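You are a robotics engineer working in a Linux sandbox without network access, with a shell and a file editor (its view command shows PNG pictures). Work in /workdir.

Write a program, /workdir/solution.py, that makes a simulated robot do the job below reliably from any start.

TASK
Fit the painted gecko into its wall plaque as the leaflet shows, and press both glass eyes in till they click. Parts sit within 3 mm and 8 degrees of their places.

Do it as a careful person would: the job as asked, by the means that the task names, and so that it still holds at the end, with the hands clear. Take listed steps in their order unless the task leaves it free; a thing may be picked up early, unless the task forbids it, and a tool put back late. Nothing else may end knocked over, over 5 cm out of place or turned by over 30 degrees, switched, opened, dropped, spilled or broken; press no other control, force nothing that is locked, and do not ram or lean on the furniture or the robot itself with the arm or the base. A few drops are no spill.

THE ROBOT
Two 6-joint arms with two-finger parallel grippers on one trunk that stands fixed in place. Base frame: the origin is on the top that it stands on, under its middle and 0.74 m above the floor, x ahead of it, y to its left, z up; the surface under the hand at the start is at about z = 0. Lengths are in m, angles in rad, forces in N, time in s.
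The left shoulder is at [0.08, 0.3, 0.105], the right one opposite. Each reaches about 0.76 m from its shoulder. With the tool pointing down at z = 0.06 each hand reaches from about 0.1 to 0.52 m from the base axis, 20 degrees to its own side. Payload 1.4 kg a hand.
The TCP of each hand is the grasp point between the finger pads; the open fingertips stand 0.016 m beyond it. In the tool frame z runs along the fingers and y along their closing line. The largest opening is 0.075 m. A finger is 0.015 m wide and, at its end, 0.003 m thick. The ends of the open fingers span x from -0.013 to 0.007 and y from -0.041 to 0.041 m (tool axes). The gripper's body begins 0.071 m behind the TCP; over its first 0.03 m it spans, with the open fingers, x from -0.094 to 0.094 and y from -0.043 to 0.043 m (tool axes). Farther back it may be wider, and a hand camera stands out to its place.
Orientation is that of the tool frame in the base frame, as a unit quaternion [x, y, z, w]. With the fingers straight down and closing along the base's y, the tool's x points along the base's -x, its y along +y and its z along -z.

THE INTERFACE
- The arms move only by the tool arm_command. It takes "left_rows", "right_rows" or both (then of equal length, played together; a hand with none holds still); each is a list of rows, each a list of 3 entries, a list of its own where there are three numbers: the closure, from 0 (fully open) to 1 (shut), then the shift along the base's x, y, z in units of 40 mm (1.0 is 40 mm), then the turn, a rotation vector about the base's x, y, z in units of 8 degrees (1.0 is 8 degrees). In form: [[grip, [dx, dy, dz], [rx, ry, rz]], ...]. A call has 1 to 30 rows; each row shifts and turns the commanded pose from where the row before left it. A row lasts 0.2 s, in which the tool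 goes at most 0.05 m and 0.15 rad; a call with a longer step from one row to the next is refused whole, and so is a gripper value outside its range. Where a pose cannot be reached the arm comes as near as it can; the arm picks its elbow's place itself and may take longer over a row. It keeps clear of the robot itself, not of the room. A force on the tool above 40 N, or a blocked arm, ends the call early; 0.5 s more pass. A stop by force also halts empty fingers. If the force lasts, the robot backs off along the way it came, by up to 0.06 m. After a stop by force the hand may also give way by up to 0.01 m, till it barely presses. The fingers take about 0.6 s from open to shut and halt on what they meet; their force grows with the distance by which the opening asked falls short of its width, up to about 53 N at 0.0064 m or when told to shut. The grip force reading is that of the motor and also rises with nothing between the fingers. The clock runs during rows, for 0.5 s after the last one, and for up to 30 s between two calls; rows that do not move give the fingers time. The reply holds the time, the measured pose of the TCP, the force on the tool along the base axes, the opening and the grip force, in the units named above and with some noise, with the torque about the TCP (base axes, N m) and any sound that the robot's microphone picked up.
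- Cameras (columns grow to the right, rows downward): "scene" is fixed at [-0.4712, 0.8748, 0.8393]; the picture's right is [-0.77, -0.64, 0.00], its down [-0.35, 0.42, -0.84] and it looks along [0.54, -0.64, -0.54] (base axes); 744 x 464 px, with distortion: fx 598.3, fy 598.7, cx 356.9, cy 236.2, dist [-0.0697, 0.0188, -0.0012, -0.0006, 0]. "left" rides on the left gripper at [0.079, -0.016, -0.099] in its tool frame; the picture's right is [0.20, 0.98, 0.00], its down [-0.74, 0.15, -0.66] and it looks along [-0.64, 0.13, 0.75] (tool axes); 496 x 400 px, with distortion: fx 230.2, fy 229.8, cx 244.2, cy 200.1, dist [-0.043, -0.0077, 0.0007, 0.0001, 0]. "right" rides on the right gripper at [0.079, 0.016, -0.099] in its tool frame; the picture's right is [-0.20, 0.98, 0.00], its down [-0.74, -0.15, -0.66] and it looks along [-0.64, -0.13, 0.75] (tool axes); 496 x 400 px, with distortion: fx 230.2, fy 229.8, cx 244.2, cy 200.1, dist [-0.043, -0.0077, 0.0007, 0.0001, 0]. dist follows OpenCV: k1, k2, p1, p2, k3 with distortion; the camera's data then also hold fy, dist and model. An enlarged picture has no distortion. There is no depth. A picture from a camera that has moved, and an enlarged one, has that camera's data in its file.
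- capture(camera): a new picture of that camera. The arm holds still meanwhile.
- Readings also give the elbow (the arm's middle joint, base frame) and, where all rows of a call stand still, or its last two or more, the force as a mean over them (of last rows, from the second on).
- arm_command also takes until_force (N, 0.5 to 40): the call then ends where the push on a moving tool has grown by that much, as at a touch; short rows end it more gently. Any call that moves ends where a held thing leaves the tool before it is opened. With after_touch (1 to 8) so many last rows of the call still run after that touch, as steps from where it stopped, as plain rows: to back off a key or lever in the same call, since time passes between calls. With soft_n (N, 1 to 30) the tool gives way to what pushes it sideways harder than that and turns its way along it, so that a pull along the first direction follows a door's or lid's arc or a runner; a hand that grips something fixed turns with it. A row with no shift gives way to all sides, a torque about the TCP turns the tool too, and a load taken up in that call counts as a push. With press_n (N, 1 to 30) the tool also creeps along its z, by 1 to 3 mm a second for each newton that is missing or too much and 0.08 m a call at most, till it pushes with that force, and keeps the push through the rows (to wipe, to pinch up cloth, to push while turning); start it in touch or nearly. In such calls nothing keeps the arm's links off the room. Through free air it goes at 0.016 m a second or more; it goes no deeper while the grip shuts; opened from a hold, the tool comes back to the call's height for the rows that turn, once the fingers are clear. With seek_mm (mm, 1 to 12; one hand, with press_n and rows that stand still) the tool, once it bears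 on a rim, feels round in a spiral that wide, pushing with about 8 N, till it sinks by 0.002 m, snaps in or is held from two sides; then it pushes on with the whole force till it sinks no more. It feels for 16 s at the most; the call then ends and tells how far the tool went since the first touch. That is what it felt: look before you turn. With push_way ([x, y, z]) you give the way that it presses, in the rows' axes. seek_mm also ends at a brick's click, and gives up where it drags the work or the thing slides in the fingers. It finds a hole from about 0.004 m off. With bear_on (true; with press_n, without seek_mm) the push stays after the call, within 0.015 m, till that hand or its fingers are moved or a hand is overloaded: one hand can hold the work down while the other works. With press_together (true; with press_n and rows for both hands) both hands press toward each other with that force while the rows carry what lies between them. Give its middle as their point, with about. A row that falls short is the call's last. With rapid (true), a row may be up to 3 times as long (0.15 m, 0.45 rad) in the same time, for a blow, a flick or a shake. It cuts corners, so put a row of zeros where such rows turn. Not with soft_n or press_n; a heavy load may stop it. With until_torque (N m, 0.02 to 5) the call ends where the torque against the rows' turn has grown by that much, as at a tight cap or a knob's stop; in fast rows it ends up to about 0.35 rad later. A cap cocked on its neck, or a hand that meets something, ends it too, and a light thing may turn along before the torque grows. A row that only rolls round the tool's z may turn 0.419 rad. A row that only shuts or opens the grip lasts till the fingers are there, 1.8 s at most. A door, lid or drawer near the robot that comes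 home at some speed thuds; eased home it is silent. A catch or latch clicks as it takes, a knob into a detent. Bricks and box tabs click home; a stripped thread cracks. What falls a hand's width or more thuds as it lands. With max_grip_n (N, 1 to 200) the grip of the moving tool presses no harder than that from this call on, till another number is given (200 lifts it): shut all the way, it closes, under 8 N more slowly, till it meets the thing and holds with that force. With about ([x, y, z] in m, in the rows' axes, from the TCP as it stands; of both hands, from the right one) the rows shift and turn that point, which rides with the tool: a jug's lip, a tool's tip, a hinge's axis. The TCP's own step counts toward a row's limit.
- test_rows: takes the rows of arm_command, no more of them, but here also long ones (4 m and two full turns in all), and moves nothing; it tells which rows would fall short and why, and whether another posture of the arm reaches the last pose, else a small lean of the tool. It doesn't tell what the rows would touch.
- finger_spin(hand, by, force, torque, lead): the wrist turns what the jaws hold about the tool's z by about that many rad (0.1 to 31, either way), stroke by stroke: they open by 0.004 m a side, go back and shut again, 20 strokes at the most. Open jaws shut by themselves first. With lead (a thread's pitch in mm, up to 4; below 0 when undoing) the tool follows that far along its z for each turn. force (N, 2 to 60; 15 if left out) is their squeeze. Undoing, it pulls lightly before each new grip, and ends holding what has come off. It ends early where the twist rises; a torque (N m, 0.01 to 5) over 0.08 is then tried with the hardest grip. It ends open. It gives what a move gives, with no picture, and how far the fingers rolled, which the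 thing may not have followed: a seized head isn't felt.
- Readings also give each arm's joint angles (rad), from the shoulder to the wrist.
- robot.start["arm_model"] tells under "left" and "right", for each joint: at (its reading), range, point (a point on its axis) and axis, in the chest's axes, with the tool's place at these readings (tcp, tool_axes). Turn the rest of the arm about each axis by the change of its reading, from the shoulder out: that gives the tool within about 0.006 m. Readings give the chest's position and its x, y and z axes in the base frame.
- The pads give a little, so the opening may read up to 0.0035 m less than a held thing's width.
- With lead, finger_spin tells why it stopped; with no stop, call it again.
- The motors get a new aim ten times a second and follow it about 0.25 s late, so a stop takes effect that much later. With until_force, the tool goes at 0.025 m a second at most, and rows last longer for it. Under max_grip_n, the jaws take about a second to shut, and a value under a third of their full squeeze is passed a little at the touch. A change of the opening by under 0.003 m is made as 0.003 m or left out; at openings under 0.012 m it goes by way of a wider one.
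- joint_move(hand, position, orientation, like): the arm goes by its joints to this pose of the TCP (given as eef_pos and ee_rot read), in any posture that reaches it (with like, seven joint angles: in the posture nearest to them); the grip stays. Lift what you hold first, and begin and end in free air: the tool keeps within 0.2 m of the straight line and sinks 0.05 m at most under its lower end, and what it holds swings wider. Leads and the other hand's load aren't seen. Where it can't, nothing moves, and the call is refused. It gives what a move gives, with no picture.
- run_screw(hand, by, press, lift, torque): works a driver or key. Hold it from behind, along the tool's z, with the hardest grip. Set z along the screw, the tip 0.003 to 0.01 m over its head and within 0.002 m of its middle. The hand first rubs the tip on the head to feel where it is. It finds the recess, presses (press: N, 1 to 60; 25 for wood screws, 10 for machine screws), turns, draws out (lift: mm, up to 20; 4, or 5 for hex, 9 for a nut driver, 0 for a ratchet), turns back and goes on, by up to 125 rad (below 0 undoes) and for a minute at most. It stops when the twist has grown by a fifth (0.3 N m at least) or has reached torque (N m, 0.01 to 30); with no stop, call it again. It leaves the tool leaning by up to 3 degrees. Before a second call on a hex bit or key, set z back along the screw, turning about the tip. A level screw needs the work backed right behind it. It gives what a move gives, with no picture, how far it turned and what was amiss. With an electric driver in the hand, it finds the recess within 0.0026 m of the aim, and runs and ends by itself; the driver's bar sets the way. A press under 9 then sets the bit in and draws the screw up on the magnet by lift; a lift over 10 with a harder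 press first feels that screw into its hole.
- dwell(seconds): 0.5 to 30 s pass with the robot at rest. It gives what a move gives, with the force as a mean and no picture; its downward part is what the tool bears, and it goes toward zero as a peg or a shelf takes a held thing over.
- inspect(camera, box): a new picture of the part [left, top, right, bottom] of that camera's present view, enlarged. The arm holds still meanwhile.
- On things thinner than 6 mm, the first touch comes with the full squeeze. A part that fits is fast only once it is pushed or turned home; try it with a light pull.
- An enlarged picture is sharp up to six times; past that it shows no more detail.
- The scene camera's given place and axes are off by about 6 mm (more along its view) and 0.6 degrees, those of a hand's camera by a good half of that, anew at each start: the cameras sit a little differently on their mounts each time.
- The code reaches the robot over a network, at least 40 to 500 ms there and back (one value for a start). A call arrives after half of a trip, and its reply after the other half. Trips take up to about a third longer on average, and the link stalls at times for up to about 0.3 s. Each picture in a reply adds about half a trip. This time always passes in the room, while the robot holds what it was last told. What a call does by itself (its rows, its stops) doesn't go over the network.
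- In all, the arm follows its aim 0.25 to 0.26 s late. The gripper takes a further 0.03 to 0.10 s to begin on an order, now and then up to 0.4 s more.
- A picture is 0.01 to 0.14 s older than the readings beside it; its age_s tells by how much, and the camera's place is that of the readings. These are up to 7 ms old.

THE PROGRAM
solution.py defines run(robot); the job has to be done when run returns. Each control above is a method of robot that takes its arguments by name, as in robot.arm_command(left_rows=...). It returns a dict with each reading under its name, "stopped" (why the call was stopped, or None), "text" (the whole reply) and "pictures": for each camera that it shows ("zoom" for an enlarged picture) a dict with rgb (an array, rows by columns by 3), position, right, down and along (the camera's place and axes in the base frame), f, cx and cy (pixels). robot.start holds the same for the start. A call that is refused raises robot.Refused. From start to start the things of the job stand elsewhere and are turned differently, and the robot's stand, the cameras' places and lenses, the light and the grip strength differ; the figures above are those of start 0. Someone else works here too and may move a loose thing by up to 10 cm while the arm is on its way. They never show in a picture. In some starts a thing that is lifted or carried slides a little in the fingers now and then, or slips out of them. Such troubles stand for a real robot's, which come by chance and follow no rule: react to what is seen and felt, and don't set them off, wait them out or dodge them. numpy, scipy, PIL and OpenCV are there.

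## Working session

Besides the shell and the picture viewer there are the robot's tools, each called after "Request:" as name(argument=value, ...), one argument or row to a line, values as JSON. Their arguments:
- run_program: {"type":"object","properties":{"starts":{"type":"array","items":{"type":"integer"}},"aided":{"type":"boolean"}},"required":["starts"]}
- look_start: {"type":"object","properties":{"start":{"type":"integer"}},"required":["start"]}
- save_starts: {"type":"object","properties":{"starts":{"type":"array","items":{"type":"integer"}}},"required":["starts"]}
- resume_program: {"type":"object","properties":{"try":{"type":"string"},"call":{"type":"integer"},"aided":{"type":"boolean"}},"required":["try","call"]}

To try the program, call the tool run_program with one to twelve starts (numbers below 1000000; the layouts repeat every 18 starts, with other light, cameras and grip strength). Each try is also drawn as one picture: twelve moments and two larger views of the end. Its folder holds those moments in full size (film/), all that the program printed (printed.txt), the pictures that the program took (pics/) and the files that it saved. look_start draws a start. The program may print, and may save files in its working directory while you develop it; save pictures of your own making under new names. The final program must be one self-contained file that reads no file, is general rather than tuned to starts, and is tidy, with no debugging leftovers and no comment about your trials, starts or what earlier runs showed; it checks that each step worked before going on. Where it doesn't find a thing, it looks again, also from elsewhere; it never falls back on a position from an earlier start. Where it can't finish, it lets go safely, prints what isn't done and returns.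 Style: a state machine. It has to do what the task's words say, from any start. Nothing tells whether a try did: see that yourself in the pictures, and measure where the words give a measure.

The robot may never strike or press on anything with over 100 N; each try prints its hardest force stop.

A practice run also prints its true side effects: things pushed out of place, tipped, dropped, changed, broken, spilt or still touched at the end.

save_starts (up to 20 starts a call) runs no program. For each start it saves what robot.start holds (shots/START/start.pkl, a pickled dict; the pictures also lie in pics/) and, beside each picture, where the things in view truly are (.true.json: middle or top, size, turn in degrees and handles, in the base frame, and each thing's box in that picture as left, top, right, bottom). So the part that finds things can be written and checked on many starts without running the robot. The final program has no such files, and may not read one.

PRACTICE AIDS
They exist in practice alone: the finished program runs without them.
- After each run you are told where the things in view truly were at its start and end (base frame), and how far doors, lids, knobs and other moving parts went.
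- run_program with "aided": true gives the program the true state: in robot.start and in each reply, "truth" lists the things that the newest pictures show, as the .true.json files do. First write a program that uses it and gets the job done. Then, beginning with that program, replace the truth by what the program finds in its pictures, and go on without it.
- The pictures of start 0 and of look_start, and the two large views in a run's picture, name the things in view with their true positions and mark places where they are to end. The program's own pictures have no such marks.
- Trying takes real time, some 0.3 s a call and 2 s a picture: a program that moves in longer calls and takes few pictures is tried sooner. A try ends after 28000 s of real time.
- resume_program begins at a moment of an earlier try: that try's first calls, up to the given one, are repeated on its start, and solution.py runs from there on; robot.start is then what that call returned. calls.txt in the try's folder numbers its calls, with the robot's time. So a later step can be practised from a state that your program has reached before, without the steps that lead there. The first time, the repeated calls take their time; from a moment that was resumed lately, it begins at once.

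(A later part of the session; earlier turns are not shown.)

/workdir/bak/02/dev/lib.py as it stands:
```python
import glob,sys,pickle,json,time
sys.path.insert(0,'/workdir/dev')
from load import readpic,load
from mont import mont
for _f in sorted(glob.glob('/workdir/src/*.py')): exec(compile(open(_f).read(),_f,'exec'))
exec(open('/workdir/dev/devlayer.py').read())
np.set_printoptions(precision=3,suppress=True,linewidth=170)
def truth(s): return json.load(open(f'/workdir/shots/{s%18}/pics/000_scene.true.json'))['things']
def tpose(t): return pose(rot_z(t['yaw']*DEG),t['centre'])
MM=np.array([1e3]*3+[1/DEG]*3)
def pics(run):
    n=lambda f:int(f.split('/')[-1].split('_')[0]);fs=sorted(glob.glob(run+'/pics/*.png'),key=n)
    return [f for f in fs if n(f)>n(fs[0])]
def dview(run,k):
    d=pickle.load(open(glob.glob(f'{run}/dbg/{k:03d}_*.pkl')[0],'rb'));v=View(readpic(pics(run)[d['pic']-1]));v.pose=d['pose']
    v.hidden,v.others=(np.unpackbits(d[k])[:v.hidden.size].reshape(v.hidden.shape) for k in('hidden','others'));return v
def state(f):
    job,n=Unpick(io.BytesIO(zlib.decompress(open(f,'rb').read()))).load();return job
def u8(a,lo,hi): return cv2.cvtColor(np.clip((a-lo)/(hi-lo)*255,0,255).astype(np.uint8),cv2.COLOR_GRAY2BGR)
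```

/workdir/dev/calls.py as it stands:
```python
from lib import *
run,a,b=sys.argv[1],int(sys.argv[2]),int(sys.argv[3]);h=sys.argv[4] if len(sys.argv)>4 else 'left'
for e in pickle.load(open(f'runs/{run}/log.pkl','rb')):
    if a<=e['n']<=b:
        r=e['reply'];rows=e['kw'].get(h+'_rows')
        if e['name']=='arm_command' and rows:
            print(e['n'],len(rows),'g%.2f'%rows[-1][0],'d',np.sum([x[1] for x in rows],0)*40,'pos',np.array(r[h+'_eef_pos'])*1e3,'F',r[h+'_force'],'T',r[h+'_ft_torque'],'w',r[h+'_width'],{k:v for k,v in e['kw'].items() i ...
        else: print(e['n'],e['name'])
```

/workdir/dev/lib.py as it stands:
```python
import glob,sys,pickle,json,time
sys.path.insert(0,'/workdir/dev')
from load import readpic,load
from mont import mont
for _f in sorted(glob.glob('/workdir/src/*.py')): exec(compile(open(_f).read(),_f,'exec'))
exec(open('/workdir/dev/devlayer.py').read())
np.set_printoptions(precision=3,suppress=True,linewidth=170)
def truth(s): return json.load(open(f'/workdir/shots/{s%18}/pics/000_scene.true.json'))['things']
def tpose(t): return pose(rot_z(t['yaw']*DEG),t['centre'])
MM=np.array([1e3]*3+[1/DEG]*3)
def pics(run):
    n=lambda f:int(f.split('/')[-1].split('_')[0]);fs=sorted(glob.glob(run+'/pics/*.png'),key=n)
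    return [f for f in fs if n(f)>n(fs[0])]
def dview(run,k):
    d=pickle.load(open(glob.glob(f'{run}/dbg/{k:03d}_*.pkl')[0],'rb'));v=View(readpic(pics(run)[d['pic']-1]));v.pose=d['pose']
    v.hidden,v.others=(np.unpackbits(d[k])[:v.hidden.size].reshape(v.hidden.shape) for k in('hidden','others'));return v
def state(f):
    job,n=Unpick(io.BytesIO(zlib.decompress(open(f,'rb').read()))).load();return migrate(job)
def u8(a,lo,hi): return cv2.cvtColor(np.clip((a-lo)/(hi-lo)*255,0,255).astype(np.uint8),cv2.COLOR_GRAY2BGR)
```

```bash
cd /workdir; cat src/k_job.py
```

```text
# --------------------------------------------------------------------------------------
# The job
# --------------------------------------------------------------------------------------

ENTRY = 0.006  # how far a part goes into the recess, and a peg into its hole
PATIENCE = 14  # attempts at one thing
PROBES = 0.0017 * grid(range(-3, 4), range(-1, 2))  # spots round a socket: along the view, and across


class State(Enum):
    PREPARE = auto()
    CALIBRATE = auto()
    SURVEY = auto()
    CHOOSE = auto()
    SEARCH = auto()
    APPROACH = auto()
    GRASP = auto()
    CARRY = auto()
    ALIGN = auto()
    INSERT = auto()
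    PEG = auto()
    REGAIN = auto()
    RETREAT = auto()
    SET_DOWN = auto()
    RELEASE = auto()
    CHECK = auto()
    PRESS = auto()
    VERIFY = auto()
    GIVE_UP = auto()
    DONE = auto()


class Job:
    """Each state is a method that does one step, checks it and gives the next state."""

    def __init__(self, robot):
        self.world = World(Link(robot))
        self.state = State.PREPARE
        self.thing, self.hand, self.move = None, None, None
        self.clearing = False  # whether the thing is only being taken out of another's way
        self.place = None  # where the thing is to go, in the plaque's frame
        self.target = None  # that place as the last picture showed it
        self.attempts = Counter()

    def run(self):
        while self.state is not State.DONE:
            checkpoint(self)  # DEV
            try:
                self.state = getattr(self, self.state.name.lower())()
            except Exception as error:
                note(traceback.format_exc()[-700:], loud=True)  # DEV
                print(f"{self.state.name} failed: {error!r}")
                self.state = self.fallback()

    def fallback(self):
        """The state to go on from when one has broken down."""
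        if self.state is State.GIVE_UP:
            return State.DONE
        self.attempts[self.state] += 1
        if self.attempts[self.state] > 3:
            return State.GIVE_UP
        if self.hand is None:
            return self.state
        return State.REGAIN if self.hand.held else State.RETREAT

    def weary(self):
        """Count an attempt at the thing, and tell whether it is one too many."""
        self.attempts[self.thing] += 1
        return self.attempts[self.thing] > PATIENCE

    def planner(self):
        world, thing = self.world, self.thing
        if self.clearing:
            seats = np.zeros((0, 4, 4))
        elif thing in world.eyes:
            seats = world.head.pose @ pose(position=world.free_sockets())[:, None] @ yaws(36)
        else:
            seats = world.plaque.pose @ thing.place
        return Planner(world, thing, seats.reshape(-1, 4, 4))

    # Getting to know the table

    def prepare(self):
        """Measure the cameras' mounts, move the arms out of the view and find the plaque."""
        world = self.world
        world.overviews.append(world.scene.look())
        for hand in world.hands:
            for _ in range(6):
                if hand.find_mount():
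                    break
                hand.nudge((-0.03, 0, 0))
            else:
                return State.GIVE_UP
            hand.sweep([hand.joints_for(hand.parking)])
        world.overviews.append(world.scene.look())
        world.find_furniture()
        return State.CALIBRATE if world.search_plaque() else State.GIVE_UP

    def calibrate(self):
        """Look at the plaque from many sides to learn where the hands truly are."""
        world = self.world
        first = world.plaque.pose
        world.calibration = Calibration(world.hands, first)
        for hand in world.hands[::-1]:
            tools = spread_out(hand, Terrain(world).viewpoints(hand, first[:3, 3], 0.25, 0.035), 6)
            for tool in sorted(tools, key=lambda tool: hand.side * hand.joints_for(tool)[5]):
                if world.travel(hand, tool):
                    view = hand.look()
                    world.overviews.append(view)
                    fit = world.find_plaque(view)
                    show(view, world.plaque, fit)  # DEV
                    if fit:
                        world.calibration.add(view, fit.M)
                        world.place_plaque(world.calibration.plaque)
        world.scene.pose = world.plaque.pose @ inv(first) @ world.scene.pose
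        world.find_furniture()
        return State.SURVEY

    def survey(self):
        """Find the parts and the eyes, each hand on its own side."""
        world = self.world
        for hand in world.hands:
            for x, y in LOOKING_PLACES[:2]:
                for _ in world.visit(np.array([x, y * hand.side, 0]), 1, 0.27, [hand]):
                    world.overviews.append(world.scan(hand))
        world.find_furniture()
        world.overviews.clear()
        for thing in world.things():
            if thing.pose is None:
                world.search(thing)
        report(world)  # DEV
        return State.CHOOSE

    def choose(self):
        """Take the next thing in the leaflet's order, or first one that lies in its way."""
        world = self.world
        parts = [part for part in world.parts if part.seat is None]
        eyes = sorted((eye for eye in world.eyes if not eye.home),
                      key=lambda eye: (eye.seat is None, eye.pose is None or eye.standing()))
        if not parts + eyes:
            return State.VERIFY
        obstacles = [thing for thing in (parts + eyes)[1:] if parts and world.in_the_way(thing)]
        self.thing, self.clearing = (obstacles + parts + eyes)[0], bool(obstacles)
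        if self.weary():
            return State.GIVE_UP
        if self.thing.pose is None:
            return State.SEARCH
        return State.APPROACH if self.thing.seat is None else State.PRESS

    def search(self):
        """Look for the thing; if it is an eye that was in the head, make sure of the head first."""
        world = self.world
        if self.thing in world.eyes and self.thing.seat is not None:
            if not world.check(world.head, self.hand):
                self.thing = world.head
            elif world.head.seat is None:
                return State.CHOOSE
        return State.CHOOSE if world.search(self.thing) else State.GIVE_UP

    # Taking a thing

    def approach(self):
        """Plan, go near and look; plan anew until the hand is where the plan wants it."""
        world, thing, looks, self.hand = self.world, self.thing, 0, None
        edgewise = thing in world.parts and thing.on_edge()  # then it shows nothing to measure from above
        if edgewise and not any(world.measure(hand, thing) for hand in world.visit(thing.pose[:3, 3], 5)):
            return State.SEARCH
        for _ in range(20):
            move = self.move = self.planner().plan()
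            note("plan", self.thing.name, move and describe(move))  # DEV
            if move is None or looks > 4:
                break
            hand, opening = move.hand, move.grip.width + 2 * move.gap
            hover = shifted(move.pick, HOVER * UP + 0.025 * move.pick[:3, 0] * (1, 1, 0))
            if hand.leeway(hover) < 0.03 or hand.clearance(hover, opening) < 0.015:
                hover = raised(move.pick, HOVER)
            if self.hand is hand and np.less(apart(hand.tool(), hover), (0.02, 0.1 + 0.05 * looks)).all():
                return State.GRASP
            hand.opening = min(opening + 0.01, WIDEST)
            if world.travel(hand, hover, [move.pick]):
                self.hand, looks = hand, looks + 1
                if not world.measure(hand, thing) and not edgewise:
                    world.setbacks.append((hand, move.pick, 1))
                    break
        return State.SEARCH

    def grasp(self):
        """Look once more from close by, come down and shut the fingers."""
        world, thing, hand, move = self.world, self.thing, self.hand, self.move
        hand.opening = min(move.grip.width + 2 * move.gap, WIDEST)
        before = thing.pose
        arrived = hand.move(raised(move.pick, 0.02))
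        if not world.measure(hand, thing):
            note("second look failed")  # DEV
        pick = thing.pose @ inv(before) @ move.pick
        note("correction", untwist(inv(move.pick) @ pick) * MM)  # DEV
        if apart(pick, move.pick)[0] > 0.008 or apart(pick, move.pick)[1] > 0.2:
            hand.rise()
            return State.CHOOSE
        lying = thing in world.eyes and not thing.standing()
        arrived = arrived and self.descend(pick, 0.01 * lying)
        if arrived and lying:  # it is so low that the fingertips feel for the ground under it
            hand.press(3, rows=8)
            note("ground", (hand.tool() - pick)[:3, 3] * 1e3, hand.read("force"))  # DEV
            high = hand.tool()[2, 3] - pick[2, 3]
            arrived = high < 0.004 + 0.001 * self.attempts[thing]  # else the hand rests on something
            pick = raised(pick, 0.3 * (high + 0.001))
        note("at pick", (hand.tool() - pick)[:3, 3] * 1e3, untwist(inv(pick) @ hand.tool()) * MM)  # DEV
        if arrived and self.shut(pick):
            hand.held, hand.link.clicked = thing, False
            hand.rise()
            world.measure_held(hand, 0.02)
            return State.CARRY
        world.setbacks.append((hand, pick, 2))
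        hand.rise()
        return State.CHOOSE

    def descend(self, pick, height):
        self.hand.settle(raised(pick, 0.02), 0.0012)
        return (self.hand.nudge((height - 0.02) * UP, step=0.006)
                and self.hand.settle(raised(pick, height), 0.0012, 3) < 0.005)

    def shut(self, pick):
        """Shut the fingers, and again a little higher if they catch something wider, such as a holder."""
        hand, grip = self.hand, self.move.grip
        for _ in range(2):
            miss = untwist(inv(hand.tool()) @ pick) * (1, 0, 1, 0, 1, 0)  # the pads take out the rest
            hand.hold = twist(miss) @ inv(grip.tool)
            hand.open_to(0)
            note("width", hand.width(), grip.width)  # DEV
            excess = hand.width() - grip.width
            if -0.45 * grip.width < excess < 0.003:
                return True
            hand.open_to(grip.width + max(excess, 0) + 2 * self.move.gap)
            if excess < 0 or self.thing in self.world.parts:
                break
            pick = raised(pick, 0.0025)
            hand.settle(pick)
        return False

    def carry(self):
        """Bring the thing over its place or, if this grip cannot fit it, over a free spot."""
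        hand = self.hand
        for _ in range(8):
            if hand.empty():
                return State.REGAIN
            grip = Grip(inv(hand.hold), self.move.grip.width, 0, self.move.grip.fitting_cost)
            move = self.move = self.planner().onward(hand, grip)
            note("onward", describe(move))  # DEV
            if not np.isfinite(move.cost):
                break
            tool = move.goal @ grip.tool
            if self.world.travel(hand, raised(tool, 0.04), [tool]):
                self.place, self.target = inv(self.world.plaque.pose) @ move.goal, None
                return State.ALIGN if move.final else State.SET_DOWN
        self.move.goal, self.move.final = hand.tool() @ hand.hold, False
        return State.SET_DOWN

    # Fitting it

    def offset(self):
        """The held thing's pose in the frame of its place, from one picture. None if either has strayed."""
        world, hand = self.world, self.hand
        if hand.empty():
            return None
        view = world.measure_held(hand, 0.03, self.move.goal)
        if self.target is None or unit(view.pose[:3, 3] - self.target[:3, 3])[2] > 0.25:  # not too flat a view
            plaque = world.measure_plaque(hand, view)
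            if plaque is None:
                return None
            self.target = plaque @ self.place
        offset = inv(self.target) @ self.thing.pose
        note("offset", untwist(offset) * MM, "F", hand.read("force"), "lag", (hand.aim - hand.reading())[:3, 3] * 1e3)  # DEV
        slipped = apart(inv(hand.hold), self.move.grip.tool)[1] > 8 * DEG
        return None if slipped or apart(self.target, self.move.goal)[0] > 0.012 else offset

    def correction(self, point):
        """The tool's shift and turn that set the held thing straight at a point over its place."""
        tool, goal = self.hand.tool(), self.target @ pose(position=point) @ inv(self.hand.hold)
        return goal[:3, 3] - tool[:3, 3], rotvec(goal @ inv(tool))

    def aside(self):
        """The way, in the plaque's frame, that leads off a part's fitted neighbours."""
        part, way = self.thing, np.zeros(3)
        for other in self.world.plaque.seated() if part in self.world.parts else ():
            gaps, _ = KDTree(apply(other.seat, at_height(other.rim, 0))[:, :2]).query(part.rim + part.place[:2, 3])
            way[:2] -= part.outward[gaps < 0.003].sum(0)
        return unit(way)

    def align(self):
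        """Come down a little beside the neighbours, to just above the rim."""
        for height in (0.019, 0.0095):
            if self.offset() is None or not self.hand.tap(*self.correction(0.003 * self.aside() + height * UP)):
                return State.REGAIN
        return State.PEG if self.thing in self.world.eyes else State.INSERT

    def insert(self):
        """Tap and correct till a part has gone in all round, then lower it."""
        hand = self.hand
        for tap in range(14):
            offset = self.offset()
            if offset is None or offset[2, 3] > (0.013 if tap else 0.018):
                return State.REGAIN
            height = offset[2, 3]
            if apply(offset, self.thing.sole)[:, 2].max() < ENTRY - 0.0013:
                hand.nudge(-(height + 0.001) * UP, step=0.003)
                break
            shift, turn = self.correction(height * UP)
            sink = height - 0.002 if tap == 0 else 0.001 * (abs(height - ENTRY) > 0.0007)
            gain = 1.0 if tap < 2 else 0.6
            if not hand.tap(gain * shift - sink * UP, gain * turn, 0.0015 * self.target[:3, :3] @ self.aside()):
                return State.REGAIN
        note("TAPS", self.thing.name, hand.name, tap, loud=tap > 5)  # DEV
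        return State.RELEASE

    def hover(self, point):
        """Tap in free air till the held thing rests at a point over its place."""
        for _ in range(4):
            offset = self.offset()
            if offset is None or norm((offset[:3, 3] - point) * (1, 1, 0.4)) < 0.0006:
                return offset is not None
            shift, turn = self.correction(point)
            if not self.hand.tap(0.8 * shift, 0.6 * turn):
                return False
        return True

    def position(self):
        """The held thing's shift from its place, by the readings."""
        return (self.hand.tool() @ self.hand.hold - self.target)[:3, 3]

    def height(self):
        return (self.hand.tool() @ self.hand.hold)[2, 3]

    def probes(self):
        """Spots round a socket, the likeliest first: the flatter the view, the more doubt there is along it."""
        x, y, _ = unit((self.target - self.hand.tool() @ self.hand.mount)[:3, 3])
        order = np.argsort(norm(PROBES / (1 + 2 * np.hypot(x, y), 1)), kind="stable")
        return at_height(PROBES[order[:9]], 0) @ rot_z(np.arctan2(y, x)).T

    def peg(self):
        """Feel for the head's top beside a socket, then try spots till the eye's peg sinks in deeper."""
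        hand = self.hand
        home = hand.aim[:3, 3] - self.position()
        beside = self.planner().touchdown(hand, self.target)
        for height in (ENTRY + 0.004, ENTRY - 0.004):
            hand.nudge(home + beside + height * UP - hand.aim[:3, 3], step=0.002)
        rim = self.height()
        note("RIM", self.position() * 1e3, hand.read("force"))  # DEV
        for spot in self.probes():
            spot = spot + (rim + 0.003 - self.target[2, 3]) * UP
            hand.tap(home + spot - hand.aim[:3, 3], np.zeros(3))
            if not self.hover(spot @ self.target[:3, :3]):
                return State.REGAIN
            home = hand.aim[:3, 3] - self.position()
            at = self.position()  # DEV
            hand.nudge((rim - 0.0045 - self.height()) * UP, step=0.002)
            for radius in (0.0015, 0.003):
                note("  landed", self.position() * 1e3, (self.height() - rim) * 1e3, hand.read("force"))  # DEV
                if self.height() > rim - 0.0025:
                    hand.wiggle(radius)
            note("PEG", hand.name, spot[:2] * 1e3, "at", at * 1e3, "to", self.position() * 1e3, (self.height() - rim) * 1e3)  # DEV
            if self.height() < rim - 0.0017:
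                return State.RELEASE
        self.move.grip.fitting_cost += 3
        return State.REGAIN

    def regain(self):
        """Back off after the thing has slipped or fallen, or the plaque has moved."""
        world, hand = self.world, self.hand
        note("REGAIN", self.thing.name, hand.width(), loud=True)  # DEV
        hand.rise(0.03)
        if hand.empty():
            self.thing.pose, hand.held = hand.tool() @ hand.hold, None
            hand.open_to(WIDEST)
            return State.SEARCH
        if self.weary():
            return State.GIVE_UP
        self.move.grip.fitting_cost += 1
        if world.measure_plaque(hand, world.measure_held(hand, 0.05)) is None and not world.search_plaque():
            return State.GIVE_UP
        return State.CARRY

    def retreat(self):
        self.hand.open_to(WIDEST)
        self.hand.rise()
        return State.CHOOSE

    def lower(self, hand):
        """Bring what a hand holds straight down onto what is under it."""
        terrain = Terrain(self.world, without=hand.held)
        points = np.r_[hand.load(), finger_points(hand.width()), HOUSING]
        landing = raised(hand.tool(), -terrain.headroom(terrain.exact, hand.tool(), points) - 0.0015)
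        if hand.nudge(landing[:3, 3] - hand.tool()[:3, 3], step=0.006):
            hand.settle(landing, 0.002, 2)

    def set_down(self):
        if self.hand.empty():
            return State.REGAIN
        self.world.measure_held(self.hand, 0.02)
        self.hand.nudge(np.zeros(3), rotvec(self.move.goal @ inv(self.thing.pose)))
        self.lower(self.hand)
        return State.RELEASE

    def let_go(self, hand):
        hand.held.pose, hand.held = hand.tool() @ hand.hold, None
        hand.open_to(hand.width() + 0.009)
        hand.nudge(-0.016 * hand.tool()[:3, 2], step=0.006)
        hand.rise(0.035)
        hand.open_to(WIDEST)

    def release(self):
        world, thing = self.world, self.thing
        self.let_go(self.hand)
        if thing in world.eyes:
            thing.sightings, thing.propped = [], False
            if self.move.final:
                thing.sit_in((inv(world.head.seat) @ self.place)[:3, 3])
                thing.home = self.hand.link.clicked
        return State.CHECK

    def check(self):
        """See where the thing has come to rest."""
        world = self.world
        found = world.check(self.thing, self.hand) if self.move.final else world.measure(self.hand, self.thing)
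        if self.thing.seat is not None:
            world.setbacks = []
        return State.CHOOSE if found or self.hand.link.clicked else State.SEARCH

    def press(self):
        """Push a seated eye home with the shut fingertips."""
        world, eye = self.world, self.thing
        hand, tool = self.planner().pressing()
        hand.opening = 0
        if not world.travel(hand, raised(tool, 0.02), [tool]):
            return State.CHOOSE
        tool = inv(world.plaque.pose) @ tool
        for height in (0.008, 0.003):
            plaque = world.measure_plaque(hand, world.look(hand, apply(eye.pose, eye.corners), 0.045))
            if plaque is None or apart(plaque @ tool, hand.tool())[0] > 0.03:
                hand.rise()
                return State.CHOOSE if world.search_plaque() else State.GIVE_UP
            note("press offset", (hand.tool() - plaque @ tool)[:3, 3] * 1e3)  # DEV
            hand.nudge((raised(plaque @ tool, height) - hand.tool())[:3, 3], step=0.004)
        hand.nudge(-0.004 * UP, step=0.002)
        hand.link.clicked = False
        inward = unit((world.head.pose - eye.pose)[:3, 3] * (1, 1, 0))
        hand.push_home(0.1 * inward - UP, 0.00017 * (1 + eye.presses))
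        hand.rise()
        hand.open_to(WIDEST)
        if not hand.link.clicked and not world.check(eye, hand):
            return State.SEARCH
        eye.presses += 1
        eye.home = hand.link.clicked or eye.presses > 3 and eye.seat[2, 3] < HALF + 0.0005
        return State.CHOOSE

    # Ending

    def verify(self):
        """Measure every part once more, then take the hands away."""
        world = self.world
        hand = next(world.visit(world.plaque.pose[:3, 3], 1, 0.22), self.hand)
        for part in world.parts:
            hand = world.check(part, hand)
            if hand is None:
                self.thing = part
                return State.SEARCH
        if any(part.seat is None for part in world.parts):
            return State.CHOOSE
        for hand in world.hands:
            world.park(hand)
        print("The gecko is in its plaque and both eyes are pressed home.")
        return State.DONE

    def give_up(self):
        world = self.world
        for hand in world.hands:
            if hand.held:
                self.lower(hand)
                self.let_go(hand)
            world.park(hand)
        undone = [part.name for part in world.parts if part.seat is None]
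        undone += [eye.name for eye in world.eyes if not eye.home]
        print("Stopped. Not fitted:", ", ".join(undone))
        return State.DONE


def run(robot):
    return dev_run(robot)  # DEV
    Job(robot).run()
```

```bash
cd /workdir; sed -n 405,450p runs/027_start721/log.txt | cut -c1-330; echo; python3 dev/calls.py 027_start721 322 335 left | cut -c1-260; ls runs/027_start721/dbg | awk 'NR>85 && NR<125' | tr '\n' ' '
```

```text
313 t354   saw 087 plaque [0.98 1.00]  [0.3178 0.0077 0.0080] yaw -88.4 tilt 0.2 [43 46 60]
313 t354 SEAT raw left hind leg [-0.27 -0.57 0.55 0.14 -0.10 -0.01]
313 t354 SEAT left hind leg [-0.59 -0.31 0.00 0.14 -0.10 -0.01] 0.0039
313 t354 == CHOOSE left hind leg
313 t354 == APPROACH right hind leg
313 t354 plan right hind leg left stop(0.26,0.30) c3.8 lean12 w14 gap7 gc0.2
314 t354 go right [0.1400 -0.6200 0.1500] 1
316 t360 go left [0.1942 0.3066 0.0785] 1
318 t363 calibrate before 0.5565 after 0.5525
318 t363   saw 088 right hind leg [1.00 1.00]  [0.1871 0.3061 0.0189] yaw -134.3 tilt 0.7 [72 63]
318 t363 plan right hind leg left stop(0.26,0.32) c3.8 lean24 w14 gap7 gc0.6
319 t363 go left [0.1867 0.2845 0.0796] 1
321 t366 calibrate before 0.5588 after 0.5555
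321 t366   saw 089 right hind leg [1.00 1.00]  [0.1867 0.3070 0.0188] yaw -134.0 tilt 0.7 [72 67]
321 t366 plan right hind leg left stop(0.26,0.32) c3.8 lean24 w14 gap7 gc0.6
322 t366 go left [0.1919 0.3075 0.0795] 1
324 t368 calibrate before 0.5640 after 0.5606
324 t368   saw 090 right hind leg [1.00 1.00]  [0.1865 0.3071 0.0189] yaw -134.0 tilt 0.8 [72 72]
324 t368 plan right hind leg left stop(0.26,0.32) c3.8 lean24 w14 gap7 gc0.6
324 t368 == GRASP right hind leg
326 t370 calibrate before 0.5589 after 0.5574
326 t370   saw 091 right hind leg [1.00 1.00]  [0.1865 0.3070 0.0186] yaw -134.1 tilt 0.5 [60 62]
326 t370 correction [-0.07 -0.04 0.33 -0.06 0.00 0.13]
331 t376 at pick [0.13 -0.55 1.74] [1.16 -0.26 -1.39 0.20 0.43 -0.41]
332 t377 held up left stopped in row 1 (left hand): the force on the tool passed its limit at 40 N (the readings are from after the stop); the commanded pose is now the measured one time_s: 376.6 | left_eef_pos: [0.1968, 0.3052, 0.0348] | left_ee_rot: [-0.576, 0.793, -0.122, -0.158] | left_force: [-0.4, -0.8, 0.5] | left_mean fo
332 t377 width 0.0172 0.0139
334 t379 == CHOOSE right hind leg
334 t379 == APPROACH right hind leg
334 t379 plan right hind leg left stop(0.26,0.28) c4.0 lean12 w14 gap7 gc0.2
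335 t379 go left [0.1915 0.3064 0.0790] 1
337 t381 calibrate before 0.5516 after 0.5518
337 t381   saw 092 right hind leg [1.00 1.00]  [0.1852 0.3034 0.0180] yaw -133.4 tilt 0.4 [72 66]
337 t381 plan right hind leg left stop(0.26,0.28) c4.2 lean12 w14 gap7 gc0.2
337 t381 == GRASP right hind leg
339 t384 calibrate before 0.5475 after 0.5475
339 t384   saw 093 right hind leg [1.00 1.00]  [0.1853 0.3031 0.0182] yaw -133.4 tilt 0.5 [60 54]
339 t384 correction [0.29 -0.12 -0.06 0.00 0.00 -0.00]
342 t388 at pick [0.2812 0.3323 0.2955] [-0.32 -0.20 -0.37 -0.06 -0.04 -0.11]
343 t389 width 0.0130 0.0139
345 t391   saw 094 right hind leg [1.00 1.00]  [0.1826 0.2993 0.0585] yaw -133.1 tilt 1.7 [44 22]
345 t391 hold change [0.32 0.08 -1.37 1.25 -0.98 0.18]
345 t391 == CARRY right hind leg
345 t391 onward left stop(0.26,0.28) c2.9 lean0 w14 gap0 gc0.0
346 t391 go left [0.2646 0.2826 0.0750] 1
347 t394 == SET_DOWN right hind leg
348 t394   saw 095 right hind leg [1.00 1.00]  [0.2581 0.2820 0.0608] yaw -99.8 tilt 0.3 [44 21]

322 test_rows
323 2 g0.49 d [ 5.478 23.551 -0.174] pos [196.4 304.2  75.7] F [-1.4, -1.8, 0.1] T [0.0, -0.04, -0.01] w 0.038 {}  
324 inspect
325 4 g0.63 d [ -0.124   0.284 -24.772] pos [198.3 306.2  52.3] F [0.2, -1.2, 1.4] T [-0.01, 0.01, 0.01] w 0.0279 {}  
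326 inspect
327 2 g0.63 d [-0.384  0.491 -1.122] pos [197.8 306.3  50.8] F [-1.8, -0.2, 0.0] T [-0.05, 0.03, 0.0] w 0.0279 {}  
328 5 g0.63 d [  0.   0. -20.] pos [198.  306.1  34.4] F [0.9, -0.7, 3.6] T [0.01, 0.02, -0.03] w 0.0279 {}  
329 2 g0.63 d [-0.195  0.593 -2.92 ] pos [198.  306.3  32.7] F [0.2, 0.4, 5.8] T [0.2, 0.03, 0.01] w 0.0279 {}  
330 2 g0.63 d [-0.209  0.44  -1.585] pos [197.8 306.4  32.5] F [-0.3, -0.2, 6.5] T [0.23, 0.07, -0.01] w 0.0279 {}  
331 2 g0.63 d [-0.1    0.36  -1.468] pos [197.8 306.3  32.4] F [-1.0, 0.3, 7.6] T [0.22, 0.09, 0.03] w 0.0279 {}  
332 2 g1.00 d [0. 0. 0.] pos [196.8 305.2  34.8] F [-0.4, -0.8, 0.5] T [0.0, -0.02, -0.03] w 0.0172 {} stopped in row 1 (left hand): the force on the tool passed its limit at 40 N (the readings are from after the stop); the commanded pose is now the measured o
333 2 g0.58 d [0. 0. 0.] pos [196.5 305.5  34.8] F [0.6, 1.0, 0.7] T [-0.06, 0.02, 0.03] w 0.0311 {}  
334 5 g0.58 d [ 0.  0. 45.] pos [195.2 304.5  77. ] F [0.5, 0.6, -0.9] T [0.0, -0.02, 0.02] w 0.0311 {}  
335 test_rows
043_c148.pkl 044_c151.jpg 044_c151.pkl 045_c160.jpg 045_c160.pkl 046_c163.jpg 046_c163.pkl 047_c165.jpg 047_c165.pkl 048_c170.jpg 048_c170.pkl 049_c173.jpg 049_c173.pkl 050_c175.jpg 050_c175.pkl 051_c177.jpg 051_c177.pkl 052_c179.jpg 052_c179.pkl 053_c185.jpg 053_c185.pkl 054_c188.jpg 054_c188.pkl 055_c190.jpg 055_c190.pkl 056_c200.jpg 056_c200.pkl 057_c203.jpg 057_c203.pkl 058_c205.jpg 058_c205.pkl 059_c207.jpg 059_c207.pkl 060_c209.jpg 060_c209.pkl 061_c211.jpg 061_c211.pkl 062_c217.jpg 062_c217.pkl 
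```

```bash
cd /workdir; sed -n 365,388p runs/027_start728/log.txt | cut -c1-330; echo; python3 dev/calls.py 027_start728 304 319 right | cut -c1-260; cat src/g_hand.py
```

```text
301 t350 == CHOOSE left front leg
301 t350 == APPROACH right front leg
301 t350 plan right front leg right stop(0.22,-0.08) c3.1 lean0 w13 gap7 gc0.0
302 t350 go left [0.1400 0.6200 0.1500] 1
304 t356 go right [0.4486 -0.2982 0.0785] 1
306 t359 calibrate before 0.5498 after 0.5441
306 t359   saw 089 right front leg [1.00 1.00]  [0.4434 -0.3230 0.0187] yaw -50.9 tilt 0.4 [72 51]
306 t359 plan right front leg right stop(0.22,-0.08) c3.0 lean0 w13 gap7 gc0.0
306 t359 == GRASP right front leg
308 t362 calibrate before 0.5417 after 0.5400
308 t362   saw 090 right front leg [1.00 1.00]  [0.4434 -0.3241 0.0186] yaw -51.2 tilt 0.1 [72 47]
308 t362 correction [-1.17 0.01 0.09 0.00 0.00 0.23]
314 t369 at pick [-0.98 -0.19 -1.10] [-0.21 -0.97 1.10 0.11 0.07 0.02]
315 t370 held up right stopped in row 1 (right hand): the force on the tool passed its limit at 40 N (the readings are from after the stop); the commanded pose is now the measured one time_s: 369.8 | left_eef_pos: [0.1495, 0.6237, 0.1585] | left_ee_rot: [-0.588, 0.79, 0.114, 0.128] | left_force: [0.0, 0.2, 0.2] | left_mean force
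315 t370 width 0.0124 0.0133
317 t371   saw 091 right front leg [1.00 1.00]  [0.4428 -0.3241 0.0609] yaw -50.4 tilt 3.7 [42 19]
317 t371 hold change [0.68 -0.66 0.09 2.48 2.30 0.77]
317 t371 == CARRY right front leg
317 t371 onward right stop(0.22,-0.08) c2.8 lean0 w13 gap0 gc0.0
318 t371 go right [0.2145 -0.0813 0.0623] 1
319 t378 == SET_DOWN right front leg
320 t378   saw 092 right front leg [1.00 1.00]  [0.2206 -0.0817 0.0520] yaw 139.5 tilt 0.8 [42 19]
320 t378 hold change [0.00 -0.01 -0.05 -0.01 0.00 -0.05]
324 t384 == RELEASE right front leg

304 test_rows
305 15 g0.50 d [313.425 320.107 -72.259] pos [ 450.4 -300.8   78.1] F [-3.0, -0.1, -1.2] T [0.04, -0.04, 0.02] w 0.0369 {}  
306 inspect
307 4 g0.64 d [ -0.078 -26.01  -23.898] pos [ 451.1 -324.9   55.2] F [0.7, 0.3, 0.9] T [0.02, 0.07, -0.04] w 0.027 {}  
308 inspect
309 2 g0.64 d [-0.768 -2.557 -2.047] pos [ 450.2 -326.9   52.5] F [-0.6, 0.4, 0.3] T [0.02, 0.05, -0.03] w 0.027 {}  
310 2 g0.64 d [-0.077 -0.956  0.109] pos [ 450.  -327.8   52.4] F [-0.4, 1.2, -0.2] T [-0.03, -0.01, -0.03] w 0.027 {}  
311 5 g0.64 d [  0.   0. -20.] pos [ 451.4 -328.6   33.9] F [0.4, 0.3, 0.1] T [0.0, 0.02, -0.03] w 0.027 {}  
312 2 g0.64 d [-0.99   0.371 -1.037] pos [ 449.5 -328.2   30.6] F [1.8, -0.6, -0.1] T [0.07, 0.0, -0.02] w 0.027 {}  
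313 2 g0.64 d [0.549 0.073 1.6  ] pos [ 449.5 -328.    30.7] F [0.6, -0.1, 0.0] T [0.05, 0.0, 0.03] w 0.027 {}  
314 2 g0.64 d [ 0.549 -0.088  1.52 ] pos [ 449.2 -328.3   31.5] F [-1.1, 0.6, -0.6] T [0.0, -0.05, -0.02] w 0.027 {}  
315 2 g1.00 d [0. 0. 0.] pos [ 450.3 -327.9   33.8] F [1.8, 0.1, 0.8] T [0.03, 0.01, -0.02] w 0.0124 {} stopped in row 1 (right hand): the force on the tool passed its limit at 40 N (the readings are from after the stop); the commanded pose is now the measured
316 5 g1.00 d [ 0.  0. 45.] pos [ 449.6 -327.4   73.7] F [-0.9, -0.2, -1.6] T [-0.02, -0.01, 0.0] w 0.0124 {}  
317 inspect
318 test_rows
319 26 g1.00 d [-229.526  246.923  -11.452] pos [220.8 -82.2  66.3] F [1.6, 1.9, 0.4] T [-0.02, -0.01, -0.02] w 0.0124 {}  


# --------------------------------------------------------------------------------------
# A hand: its arm's geometry, its camera and its moves
# --------------------------------------------------------------------------------------

# The joints: base yaw, shoulder, elbow, wrist pitch, wrist yaw, roll
JOINT_LOW = np.array([-2.4, -1.53, 0.04, -1.535, -1.53, -2.059])
JOINT_HIGH = np.array([2.4, 2.05, 3.05, 1.535, 1.53, 2.059])
SHOULDER = (0.02, 0.105)  # out from the base's axis, and up
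UPPER_ARM, FOREARM, CRANK, WRIST = 0.264, np.hypot(0.245, 0.06), np.arctan2(0.06, 0.245), 0.074
STIFFNESS = np.array([80, 80, 80, 10, 10, 10])  # N m/rad
WRIST_TO_TCP = np.array([0.044, 0, 0.1662])
MOUNTS = {"left": twist([0.079, -0.0165, -0.0995, -0.5994, -0.4884, 1.304]),
          "right": twist([0.079, 0.0164, -0.0994, -0.5146, -0.6327, 1.6905])}
WIDEST = 0.075
PUSHES = (5, 9, 13, 17, 21, 25, 29, 33)  # N

# A finger's cross-sections from tip to root, in the tool's frame with y from its pad
FINGER = millimetres("""
    7,0,16 7,2.8,16 -6.6,2.8,14.8 -6.6,0,14.8
    7,0,-10.7 7,7.6,-10.7 -23,4,-10.7 -23,0,-10.7
    7,0,-58 7,28,-58 -55,24,-58 -55,0,-58""").reshape(3, 4, 3)
FINGERTIP = np.array([0, 0, 0.0154])
HOUSING = np.r_[grid(np.linspace(-0.094, 0.01, 6), np.linspace(-0.043, 0.043, 5), (-0.054, -0.1)),
                grid((0.066, 0.092), (-0.03, 0, 0.03), (-0.087, -0.112)),
                at_height(0.055 * circle(12) - (0.044, 0), -0.14),
                at_height(0.06 * circle(12) - (0.044, 0), -0.2)]

# What the robot keeps apart: the left gripper as balls (middle, radius) in the tool's frame, and
# boxes (middle, half size) for its stand in the base frame and for the upper arm from the shoulder
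BALLS = millimetres("-28,-25,-72,64 -37,22,-81,67 -79,-41,-98,45 66,-17,-130,42")
STAND = millimetres("0,300,0,77,84,63 0,-300,0,77,84,63 0,0,0,63,300,0 0,0,0,5,5,999")
UPPER_ARM_BOX = millimetres("0,0,130,36,5,125")[0]


def outside_box(points, box):
    beyond = abs(points - box[:3]) - box[3:]
    return norm(np.maximum(beyond, 0)) + np.minimum(beyond.max(-1), 0)


def fingers_at(points, opening):
    """A finger's points for both fingers at an opening."""
    return [(points + (0, opening / 2, 0)) * (1, side, 1) for side in (1, -1)]


def finger_points(opening):
    tip, knee, root = FINGER
    sections = [tip + share * (knee - tip) for share in (0, 0.15, 0.3, 0.6)]
    sections += [knee + share * (root - knee) for share in (0, 0.3, 0.6, 1)]
    rows = [np.linspace(section[:2], section[:1:-1], 5) for section in sections]
    return np.vstack(fingers_at(np.reshape(rows, (-1, 3)), opening))


class Link:
    """The robot, with its latest readings."""

    def __init__(self, robot):
        self.robot, self.readings = robot, robot.start
        self.clicked = False  # whether something has been heard to snap home

    def act(self, **arguments):
        """Make a move. False if it is refused."""
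        try:
            self.readings = self.robot.arm_command(**arguments)
        except self.robot.Refused as refusal:  # DEV
            note("REFUSED", refusal, loud=True)  # DEV
            return False  # DEV
        except self.robot.Refused:
            return False
        self.clicked |= bool(re.search(r"heard:.*(snap|click)", self.readings["text"]))
        return True

    def allows(self, rows):
        try:
            return "fall short" not in self.robot.test_rows(**rows)["text"]
        except self.robot.Refused:
            return False

    def picture(self, camera, box=None):
        if box is None:
            return View(self.robot.capture(camera=camera)["pictures"][camera])
        return View(self.robot.inspect(camera=camera, box=box)["pictures"]["zoom"])

    def close_up(self, camera, lens, points, margin):
        """An enlarged picture round points in the camera's frame, or None if they are outside."""
        pixels = lens.pixels(points)
        if not (points[:, 2] > 0.02).all() or not ((pixels > 0) & (pixels < lens.size)).all(1).any():
            return None
        low, high = pixels.min(0), pixels.max(0)
        span = high - low + 2 * margin * lens.focal[0] / points[:, 2].mean()
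        half = lens.size / 2 * np.clip((span / lens.size).max(), 1 / 6, 0.9)
        middle = np.clip((low + high) / 2, half, lens.size - half)
        return self.picture(camera, [int(value) for value in np.r_[middle - half, middle + half]])


class Scene:
    """The fixed camera."""

    accuracy = 0.006

    def __init__(self, link, hands):
        self.link, self.hands = link, hands
        self.lens = View(link.readings["pictures"]["scene"])
        self.pose = self.lens.pose

    def locate(self, view):
        view.pose = self.pose

    def look(self, points=None, margin=0.02):
        """A picture with the arms masked; enlarged round points in the base frame, if given."""
        back = inv(self.pose)
        view = None if points is None else self.link.close_up("scene", self.lens, apply(back, points), margin)
        view = view or self.link.picture("scene")
        view.camera = self
        self.locate(view)
        for hand in self.hands:
            joints, tool = hand.chain(hand.joints())
            for ends in itertools.pairwise([hand.base] + joints):
                view.fill_hull(view.hidden, apply(back, np.vstack([end + 0.035 * CUBE for end in ends])))
            view.fill_hull(view.hidden, apply(back @ tool, np.r_[HOUSING, finger_points(WIDEST)]))
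        return view


class Hand:
    """Poses here are true ones: the readings with the errors found in the joints taken out."""

    accuracy = 0.0012

    def __init__(self, link, name):
        self.link, self.name = link, name
        self.side = 1 if name == "left" else -1
        self.base = np.array([0.06, 0.3 * self.side, 0])
        self.parking = pose(rot_z(1.3 * self.side) @ rot_y(-0.3) @ DOWN, (0.14, 0.62 * self.side, 0.15))
        self.lens = View(link.readings["pictures"][name])
        self.mount = MOUNTS[name]
        self.errors = np.zeros(18)  # of the six joints, then of the tool's pose and the base's
        self.aim = self.reading()
        self.adrift = False  # whether a stop or a press has left the aim in doubt
        self.opening = WIDEST
        self.held, self.hold = None, None  # a thing, and its pose in the tool's frame

    # Geometry

    def chain(self, joints):
        """The shoulder, elbow and wrist, and the tool's pose, for joint angles."""
        yaw, shoulder, elbow, pitch, wrist_yaw, roll = np.moveaxis(joints, -1, 0)
        swivel, pitch = rot_z(yaw), shoulder + elbow + pitch - np.pi
        points = [self.base + swivel @ (SHOULDER[0], 0, SHOULDER[1])]
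        for length, angle in ((UPPER_ARM, shoulder), (FOREARM, shoulder + elbow - CRANK), (-WRIST, pitch)):
            points.append(points[-1] + swivel @ rot_y(angle) @ (length * UP))
        axes = swivel @ rot_y(pitch) @ rot_x(wrist_yaw) @ rot_z(roll) @ DOWN
        return points, pose(axes, points[-1] + axes @ WRIST_TO_TCP)

    def solve(self, T):
        """The joint angles for tool poses; NaN where they are out of reach."""
        x, y, z = np.moveaxis(apply(T, -WRIST_TO_TCP[None])[..., 0, :] - self.base, -1, 0)
        yaw = np.arctan2(y, x)
        axes = rot_z(-yaw) @ T[..., :3, :3] @ DOWN
        pitch = np.arctan2(axes[..., 0, 2], axes[..., 2, 2])
        out = np.hypot(x, y) - SHOULDER[0] + WRIST * np.sin(pitch)
        up = z - SHOULDER[1] + WRIST * np.cos(pitch)
        cosine = (out ** 2 + up ** 2 - UPPER_ARM ** 2 - FOREARM ** 2) / (2 * UPPER_ARM * FOREARM)
        bend = np.arccos(np.where(abs(cosine) <= 1, cosine, np.nan))
        shoulder = np.arctan2(out, up) - np.arctan2(FOREARM * np.sin(bend), UPPER_ARM + FOREARM * cosine)
        return np.stack([yaw, shoulder, bend + CRANK, pitch + np.pi - shoulder - bend - CRANK,
                         -np.arcsin(np.clip(axes[..., 1, 2], -1, 1)),
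                         np.arctan2(axes[..., 1, 0], axes[..., 1, 1])], -1)

    def footing(self, errors):
        return pose(position=self.base) @ twist(errors[12:]) @ pose(position=-self.base)

    def true_pose(self, joints, errors=None):
        errors = self.errors if errors is None else errors
        return self.footing(errors) @ self.chain(joints + errors[:6])[1] @ twist(errors[6:12])

    def joints_for(self, T):
        return self.solve(inv(self.footing(self.errors)) @ T @ inv(twist(self.errors[6:12]))) - self.errors[:6]

    def leeway(self, T):
        """How far the joints stay from their limits and from a stretched arm at poses."""
        joints = self.joints_for(T)
        room = np.minimum(joints - JOINT_LOW, JOINT_HIGH - joints).min(-1)
        return np.nan_to_num(np.minimum(room, (joints[..., 2] - CRANK - 0.2) / 2), nan=-1)

    def clearance(self, tools, opening):
        """Roughly how far the gripper and its load stay from the robot's stand and upper arm."""
        load = self.load()[::5]
        middles = np.vstack([BALLS[:, :3] * (1, self.side, 1), *fingers_at(millimetres("-4,5,-22"), opening), load])
        radii = np.r_[BALLS[:, 3], 0.034, 0.034, np.zeros(len(load))]
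        joints = self.joints_for(tools)
        upper_arm = pose(rot_z(joints[..., 0]) @ rot_y(joints[..., 1]), self.chain(joints)[0][0])
        gaps = [outside_box(apply(tools, middles), box) for box in STAND]
        gaps.append(outside_box(apply(inv(upper_arm) @ tools, middles), UPPER_ARM_BOX))
        return (np.min(gaps, 0) - radii).min(-1)

    # Readings

    def read(self, name):
        return self.link.readings[f"{self.name}_{name}"]

    def reading(self):
        """The tool's pose as the motors tell it."""
        q, side = self.read("joint angles"), self.side
        joints = np.array([-side * q[0], q[1], q[3], q[4], side * (q[5] - np.pi / 2), side * q[6]])
        return pose(self.chain(joints)[1][:3, :3], self.read("eef_pos"))

    def joints(self):
        return self.solve(self.reading())

    def tool(self):
        return self.true_pose(self.joints())

    def lag(self):
        return (self.aim - self.reading())[:3, 3]

    def width(self):
        return self.read("width")

    def empty(self):
        return self.width() < 0.004

    def load(self):
        return apply(self.hold, self.held.corners) if self.held else np.zeros((0, 3))

    # The camera

    def locate(self, view):
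        view.pose = self.true_pose(view.joints) @ self.mount

    def look(self, points=None, margin=0.02):
        """A picture with the gripper masked; enlarged round points in the base frame, if given."""
        back = inv(self.tool() @ self.mount)
        view = None if points is None else self.link.close_up(self.name, self.lens, apply(back, points), margin)
        view = view or self.link.picture(self.name)
        view.camera, view.joints = self, self.joints()
        self.locate(view)
        tool = inv(self.mount)
        for finger in fingers_at(FINGER, self.width()):
            for piece in (finger[:2], finger[1:]):
                view.fill_hull(view.hidden, apply(tool, piece.reshape(-1, 3)))
        view.fill_hull(view.hidden, apply(tool, grid((-0.09, 0.012), (-0.062, 0.062), (-0.06, -0.11))))
        size = 2 * int(0.006 * view.focal[0] + 0.5) + 1
        view.hidden = cv2.dilate(view.hidden, np.ones((size, size), np.uint8))
        return view

    def find_mount(self):
        """Measure where the camera sits from the outlines of the open fingers."""
        outline = millimetres("-19,0,-6 -6.6,0,14.8 7,0,16 7,2.8,16 6.8,7.6,-10.7 6.7,12,-21")
        inward = np.array([(0, 1, 0), (0, 1, 0), (0, 0, -1), (0, -1, 0), (0, -1, 0)])
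        shares = np.linspace(0.1, 0.9, 10)[:, None, None]
        points = np.vstack(fingers_at((outline[:-1] + shares * np.diff(outline, axis=0)).reshape(-1, 3), WIDEST))
        tangents, normals = (np.vstack(fingers_at(np.tile(vectors, (10, 1)), 0))
                             for vectors in (unit(np.diff(outline, axis=0)), inward))
        guess = inv(MOUNTS[self.name])
        view = self.link.close_up(self.name, self.lens, apply(guess, points), 0.012)
        dark = -np.clip(blur(view.rgb.max(2), 0.6), 50, 170)
        edges = Edges(points, tangents, normals, dark, 20, 1.0)
        poses = np.vstack([slid_poses(raised(guess, depth), 0.014, 0.001, axes=np.eye(3))
                           for depth in np.arange(-0.021, 0.022, 0.003)])
        probes = np.r_[points + 0.001 * normals, points - 0.003 * normals]
        start = poses[score_poses(view, blur(dark, 3), poses, probes, np.repeat([1, -1], len(points))).argmax()]
        fit = fit_edges(view, lambda M: [edges], start, (0.004, 0.003, 0.002, 0.001, 0.001), guess,
                        (0.005, 0.005, 0.008) + (0.002,) * 3)
        if fit.share > 0.7:
            self.mount = inv(fit.M)
        return fit.share > 0.7

    # Moves

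    def rows(self, aims):
        """The rows that lead through poses as the motors read them."""
        closure = float(np.clip(1 - self.opening / WIDEST, 0, 1))
        return {f"{self.name}_rows": [[closure, ((aim - last)[:3, 3] / 0.04).tolist(),
                                       (rotvec(aim @ inv(last)) / (8 * DEG)).tolist()]
                                      for last, aim in itertools.pairwise([self.aim, *aims])]}

    def send(self, aims, **options):
        """Command poses, one a row. False if the arm was held up."""
        for first in range(0, len(aims), 30):
            if not self.link.act(**self.rows(aims[first:first + 30]), **options):
                return False
            reply, self.aim = self.link.readings, aims[first:first + 30][-1]
            held_up = reply["stopped"] or "out of reach" in reply["text"]
            if held_up or "press_n" in options:
                self.aim, self.adrift = self.reading(), True
            if held_up:
                note("held up", self.name, reply["stopped"], reply["text"][:150].replace("\n", " | "))  # DEV
                return False
        return True

    def line(self, aim, step):
        """The rows of a straight move from the present aim."""
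        distance, angle = apart(self.aim, aim)
        shares = np.linspace(0, 1, int(max(distance / step, angle / min(8 * step, 0.12))) + 2)[1:]
        turn, shift = rotvec(aim @ inv(self.aim)), (aim - self.aim)[:3, 3]
        return [pose(rot(share * turn) @ self.aim[:3, :3], self.aim[:3, 3] + share * shift) for share in shares]

    def aim_for(self, T):
        return self.chain(self.joints_for(T))[1]

    def move(self, T, step=0.012, **options):
        """Go straight to a pose."""
        aim = self.aim_for(T)
        return np.isfinite(aim).all() and self.send(self.line(aim, step) + [aim], **options)

    def nudge(self, shift, turn=(0, 0, 0), step=0.012, **options):
        """Shift and turn the aim from where it is."""
        aim = pose(rot(turn) @ self.aim[:3, :3], self.aim[:3, 3] + shift)
        return self.send(self.line(aim, step) + [aim], **options)

    def settle(self, T, tolerance=0.001, tries=5):
        """Work off the joints' lag at a pose; give the distance that is left."""
        for attempt in range(tries + 1):
            tool = self.tool()
            error = T[:3, 3] - tool[:3, 3]
            if norm(error) < tolerance or attempt == tries or norm(self.lag()) > 0.012:
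                return norm(error)
            self.nudge(0.8 * error, 0.5 * rotvec(T @ inv(tool)))

    def tap(self, shift, turn, aside=0):
        """Lift and come down on a corrected aim. A slight rocking frees joints that stick."""
        aim = pose(rot(turn) @ self.aim[:3, :3], self.aim[:3, 3] + shift)
        outward = unit((aim[:3, 3] - self.base) * (1, 1, 0))
        rocking = rot(2 * DEG * outward + DEG * np.cross(UP, outward))
        lifted = pose(rocking @ aim[:3, :3], aim[:3, 3] + 0.011 * UP + aside)
        return self.send(self.line(lifted, 0.04) + [lifted, raised(aim, 0.007), raised(aim, 0.004), aim])

    def wiggle(self, radius):
        """Take the aim once round a level circle and back to where it is."""
        return self.send([shifted(self.aim, spot) for spot in at_height(radius * circle(6), 0)] + [self.aim] * 2)

    def bent(self, aim, force):
        """The aim at which the soft joints, staying where another has them, exert a force."""
        joints = self.solve(aim)
        tips = apply(self.chain(joints + 1e-5 * np.eye(6))[1], FINGERTIP[None])[:, 0]
        return self.chain(joints + (tips - apply(aim, FINGERTIP)) / 1e-5 @ force / STIFFNESS)[1]

    def push_home(self, way, give):
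        """Push ever harder along a way till something snaps. Stop if the fingertips give more (m/N)."""
        touch, demand, force, start = self.aim, np.zeros(3), np.zeros(3), None
        for level in PUSHES:
            demand += level * way - force
            aim = self.bent(touch, demand)
            if not self.send(self.line(aim, 0.004) + [aim] * 3):
                break
            force = (level * way - np.array(self.read("mean force"))) / 2
            tip = apply(self.tool(), FINGERTIP)
            start = tip if start is None else start
            note("pushed", level, demand, "F", self.read("mean force"), "tip", (tip - start) * 1e3, "turn", rotvec(self.reading() @ inv(touch)) / DEG, self.link.clicked)  # DEV
            if self.link.clicked or norm(tip - start) > 0.002 + give * level:
                break
        self.send(self.line(touch, 0.008))

    def press(self, force, rows=6, **options):
        """Creep straight down till the tool pushes with a force."""
        self.send([self.aim] * rows, press_n=force, push_way=[0, 0, -1], **options)

    def rise(self, height=0.045):
        """Go straight up, or as far as the arm can."""
        for share in (1, 0.7, 0.4):
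            if self.leeway(raised(self.tool(), share * height)) > 0.01:
                self.nudge(share * height * UP)
                break
        if self.adrift:
            self.aim, self.adrift = self.reading(), False

    def may_sweep(self, corners):
        """Whether the robot finds its own body clear of a way through a list of joint angles."""
        legs = [np.linspace(start, end, 30 // len(corners) + 1)[1:]
                for start, end in itertools.pairwise([self.solve(self.aim)] + list(corners))]
        return np.isfinite(legs).all() and self.link.allows(self.rows(self.chain(np.vstack(legs))[1]))

    def sweep(self, corners):
        """Move the joints evenly through a list of joint angles, resting at each."""
        aims = []
        for start, end in itertools.pairwise([self.solve(self.aim)] + list(corners)):
            path = self.chain(np.linspace(start, end, 400))[1]
            moved = norm(np.diff(path[:, :3, 3], axis=0)) / 0.035
            turned = norm(rotvec(path[1:] @ inv(path[:-1]))) / 0.135
            rows = np.cumsum(np.maximum(moved, turned))
            marks = np.linspace(0, rows[-1], int(rows[-1]) + 2)[1:-1]
            aims += list(path[np.searchsorted(rows, marks)]) + [path[-1]] * 2
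        arrived = self.send(aims)
        if norm(self.lag()) > 0.006:  # in free air that much is no friction, but an error in the aim
            note("resync", self.name, self.lag() * 1e3)  # DEV
            self.aim = shifted(self.aim, -self.lag())
        return arrived

    def open_to(self, opening, **options):
        self.opening = min(opening, WIDEST)
        self.send([self.aim] * 2, **options)


class Calibration:
    """Finds the arms' errors from how the hands see the unmoved plaque and parts that lie flat."""

    spread = np.tile(np.repeat([0.04, 0.003, 0.008, 0.003, 0.015], [6, 3, 3, 3, 3]), 2)
    plaque_weights = 1 / np.repeat([0.0005, 0.003], 3)
    part_weights = np.array([0, 0, 1 / 0.0008, 1 / 0.012, 1 / 0.012, 0])

    def __init__(self, hands, plaque):
        self.hands, self.plaque = hands, plaque
        self.sightings = {hand: [] for hand in hands}

    def add(self, view, M, flat=None):
        """Take in a sighting of the plaque, or of a part that must have a flat pose."""
        self.sightings[view.camera].append((view.joints, M, pose() if flat is None else flat, flat is None))
        start = np.r_[self.plaque[:2, 3], yaw_of(self.plaque), self.hands[0].errors, self.hands[1].errors]
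        x = least_squares(self.misfit, start, x_scale=0.01, loss="soft_l1", f_scale=2, max_nfev=20).x
        note("calibrate before", self.misfit(start)[36:].std(), "after", self.misfit(x)[36:].std())  # DEV
        self.plaque = flat_pose(x[0], x[1], HALF, x[2])
        self.hands[0].errors, self.hands[1].errors = x[3:].reshape(2, -1)
        view.camera.locate(view)

    def misfit(self, x):
        misfits = [x[3:] / self.spread]
        for hand, errors in zip(self.hands, x[3:].reshape(2, -1)):
            if self.sightings[hand]:
                joints, M, known, is_plaque = map(np.array, zip(*self.sightings[hand]))
                known[is_plaque] = flat_pose(x[0], x[1], HALF, x[2])
                off = untwist(inv(known) @ hand.true_pose(joints, errors) @ hand.mount @ M)
                misfits.append((off * np.where(is_plaque[:, None], self.plaque_weights, self.part_weights)).ravel())
        return np.concatenate(misfits)
```

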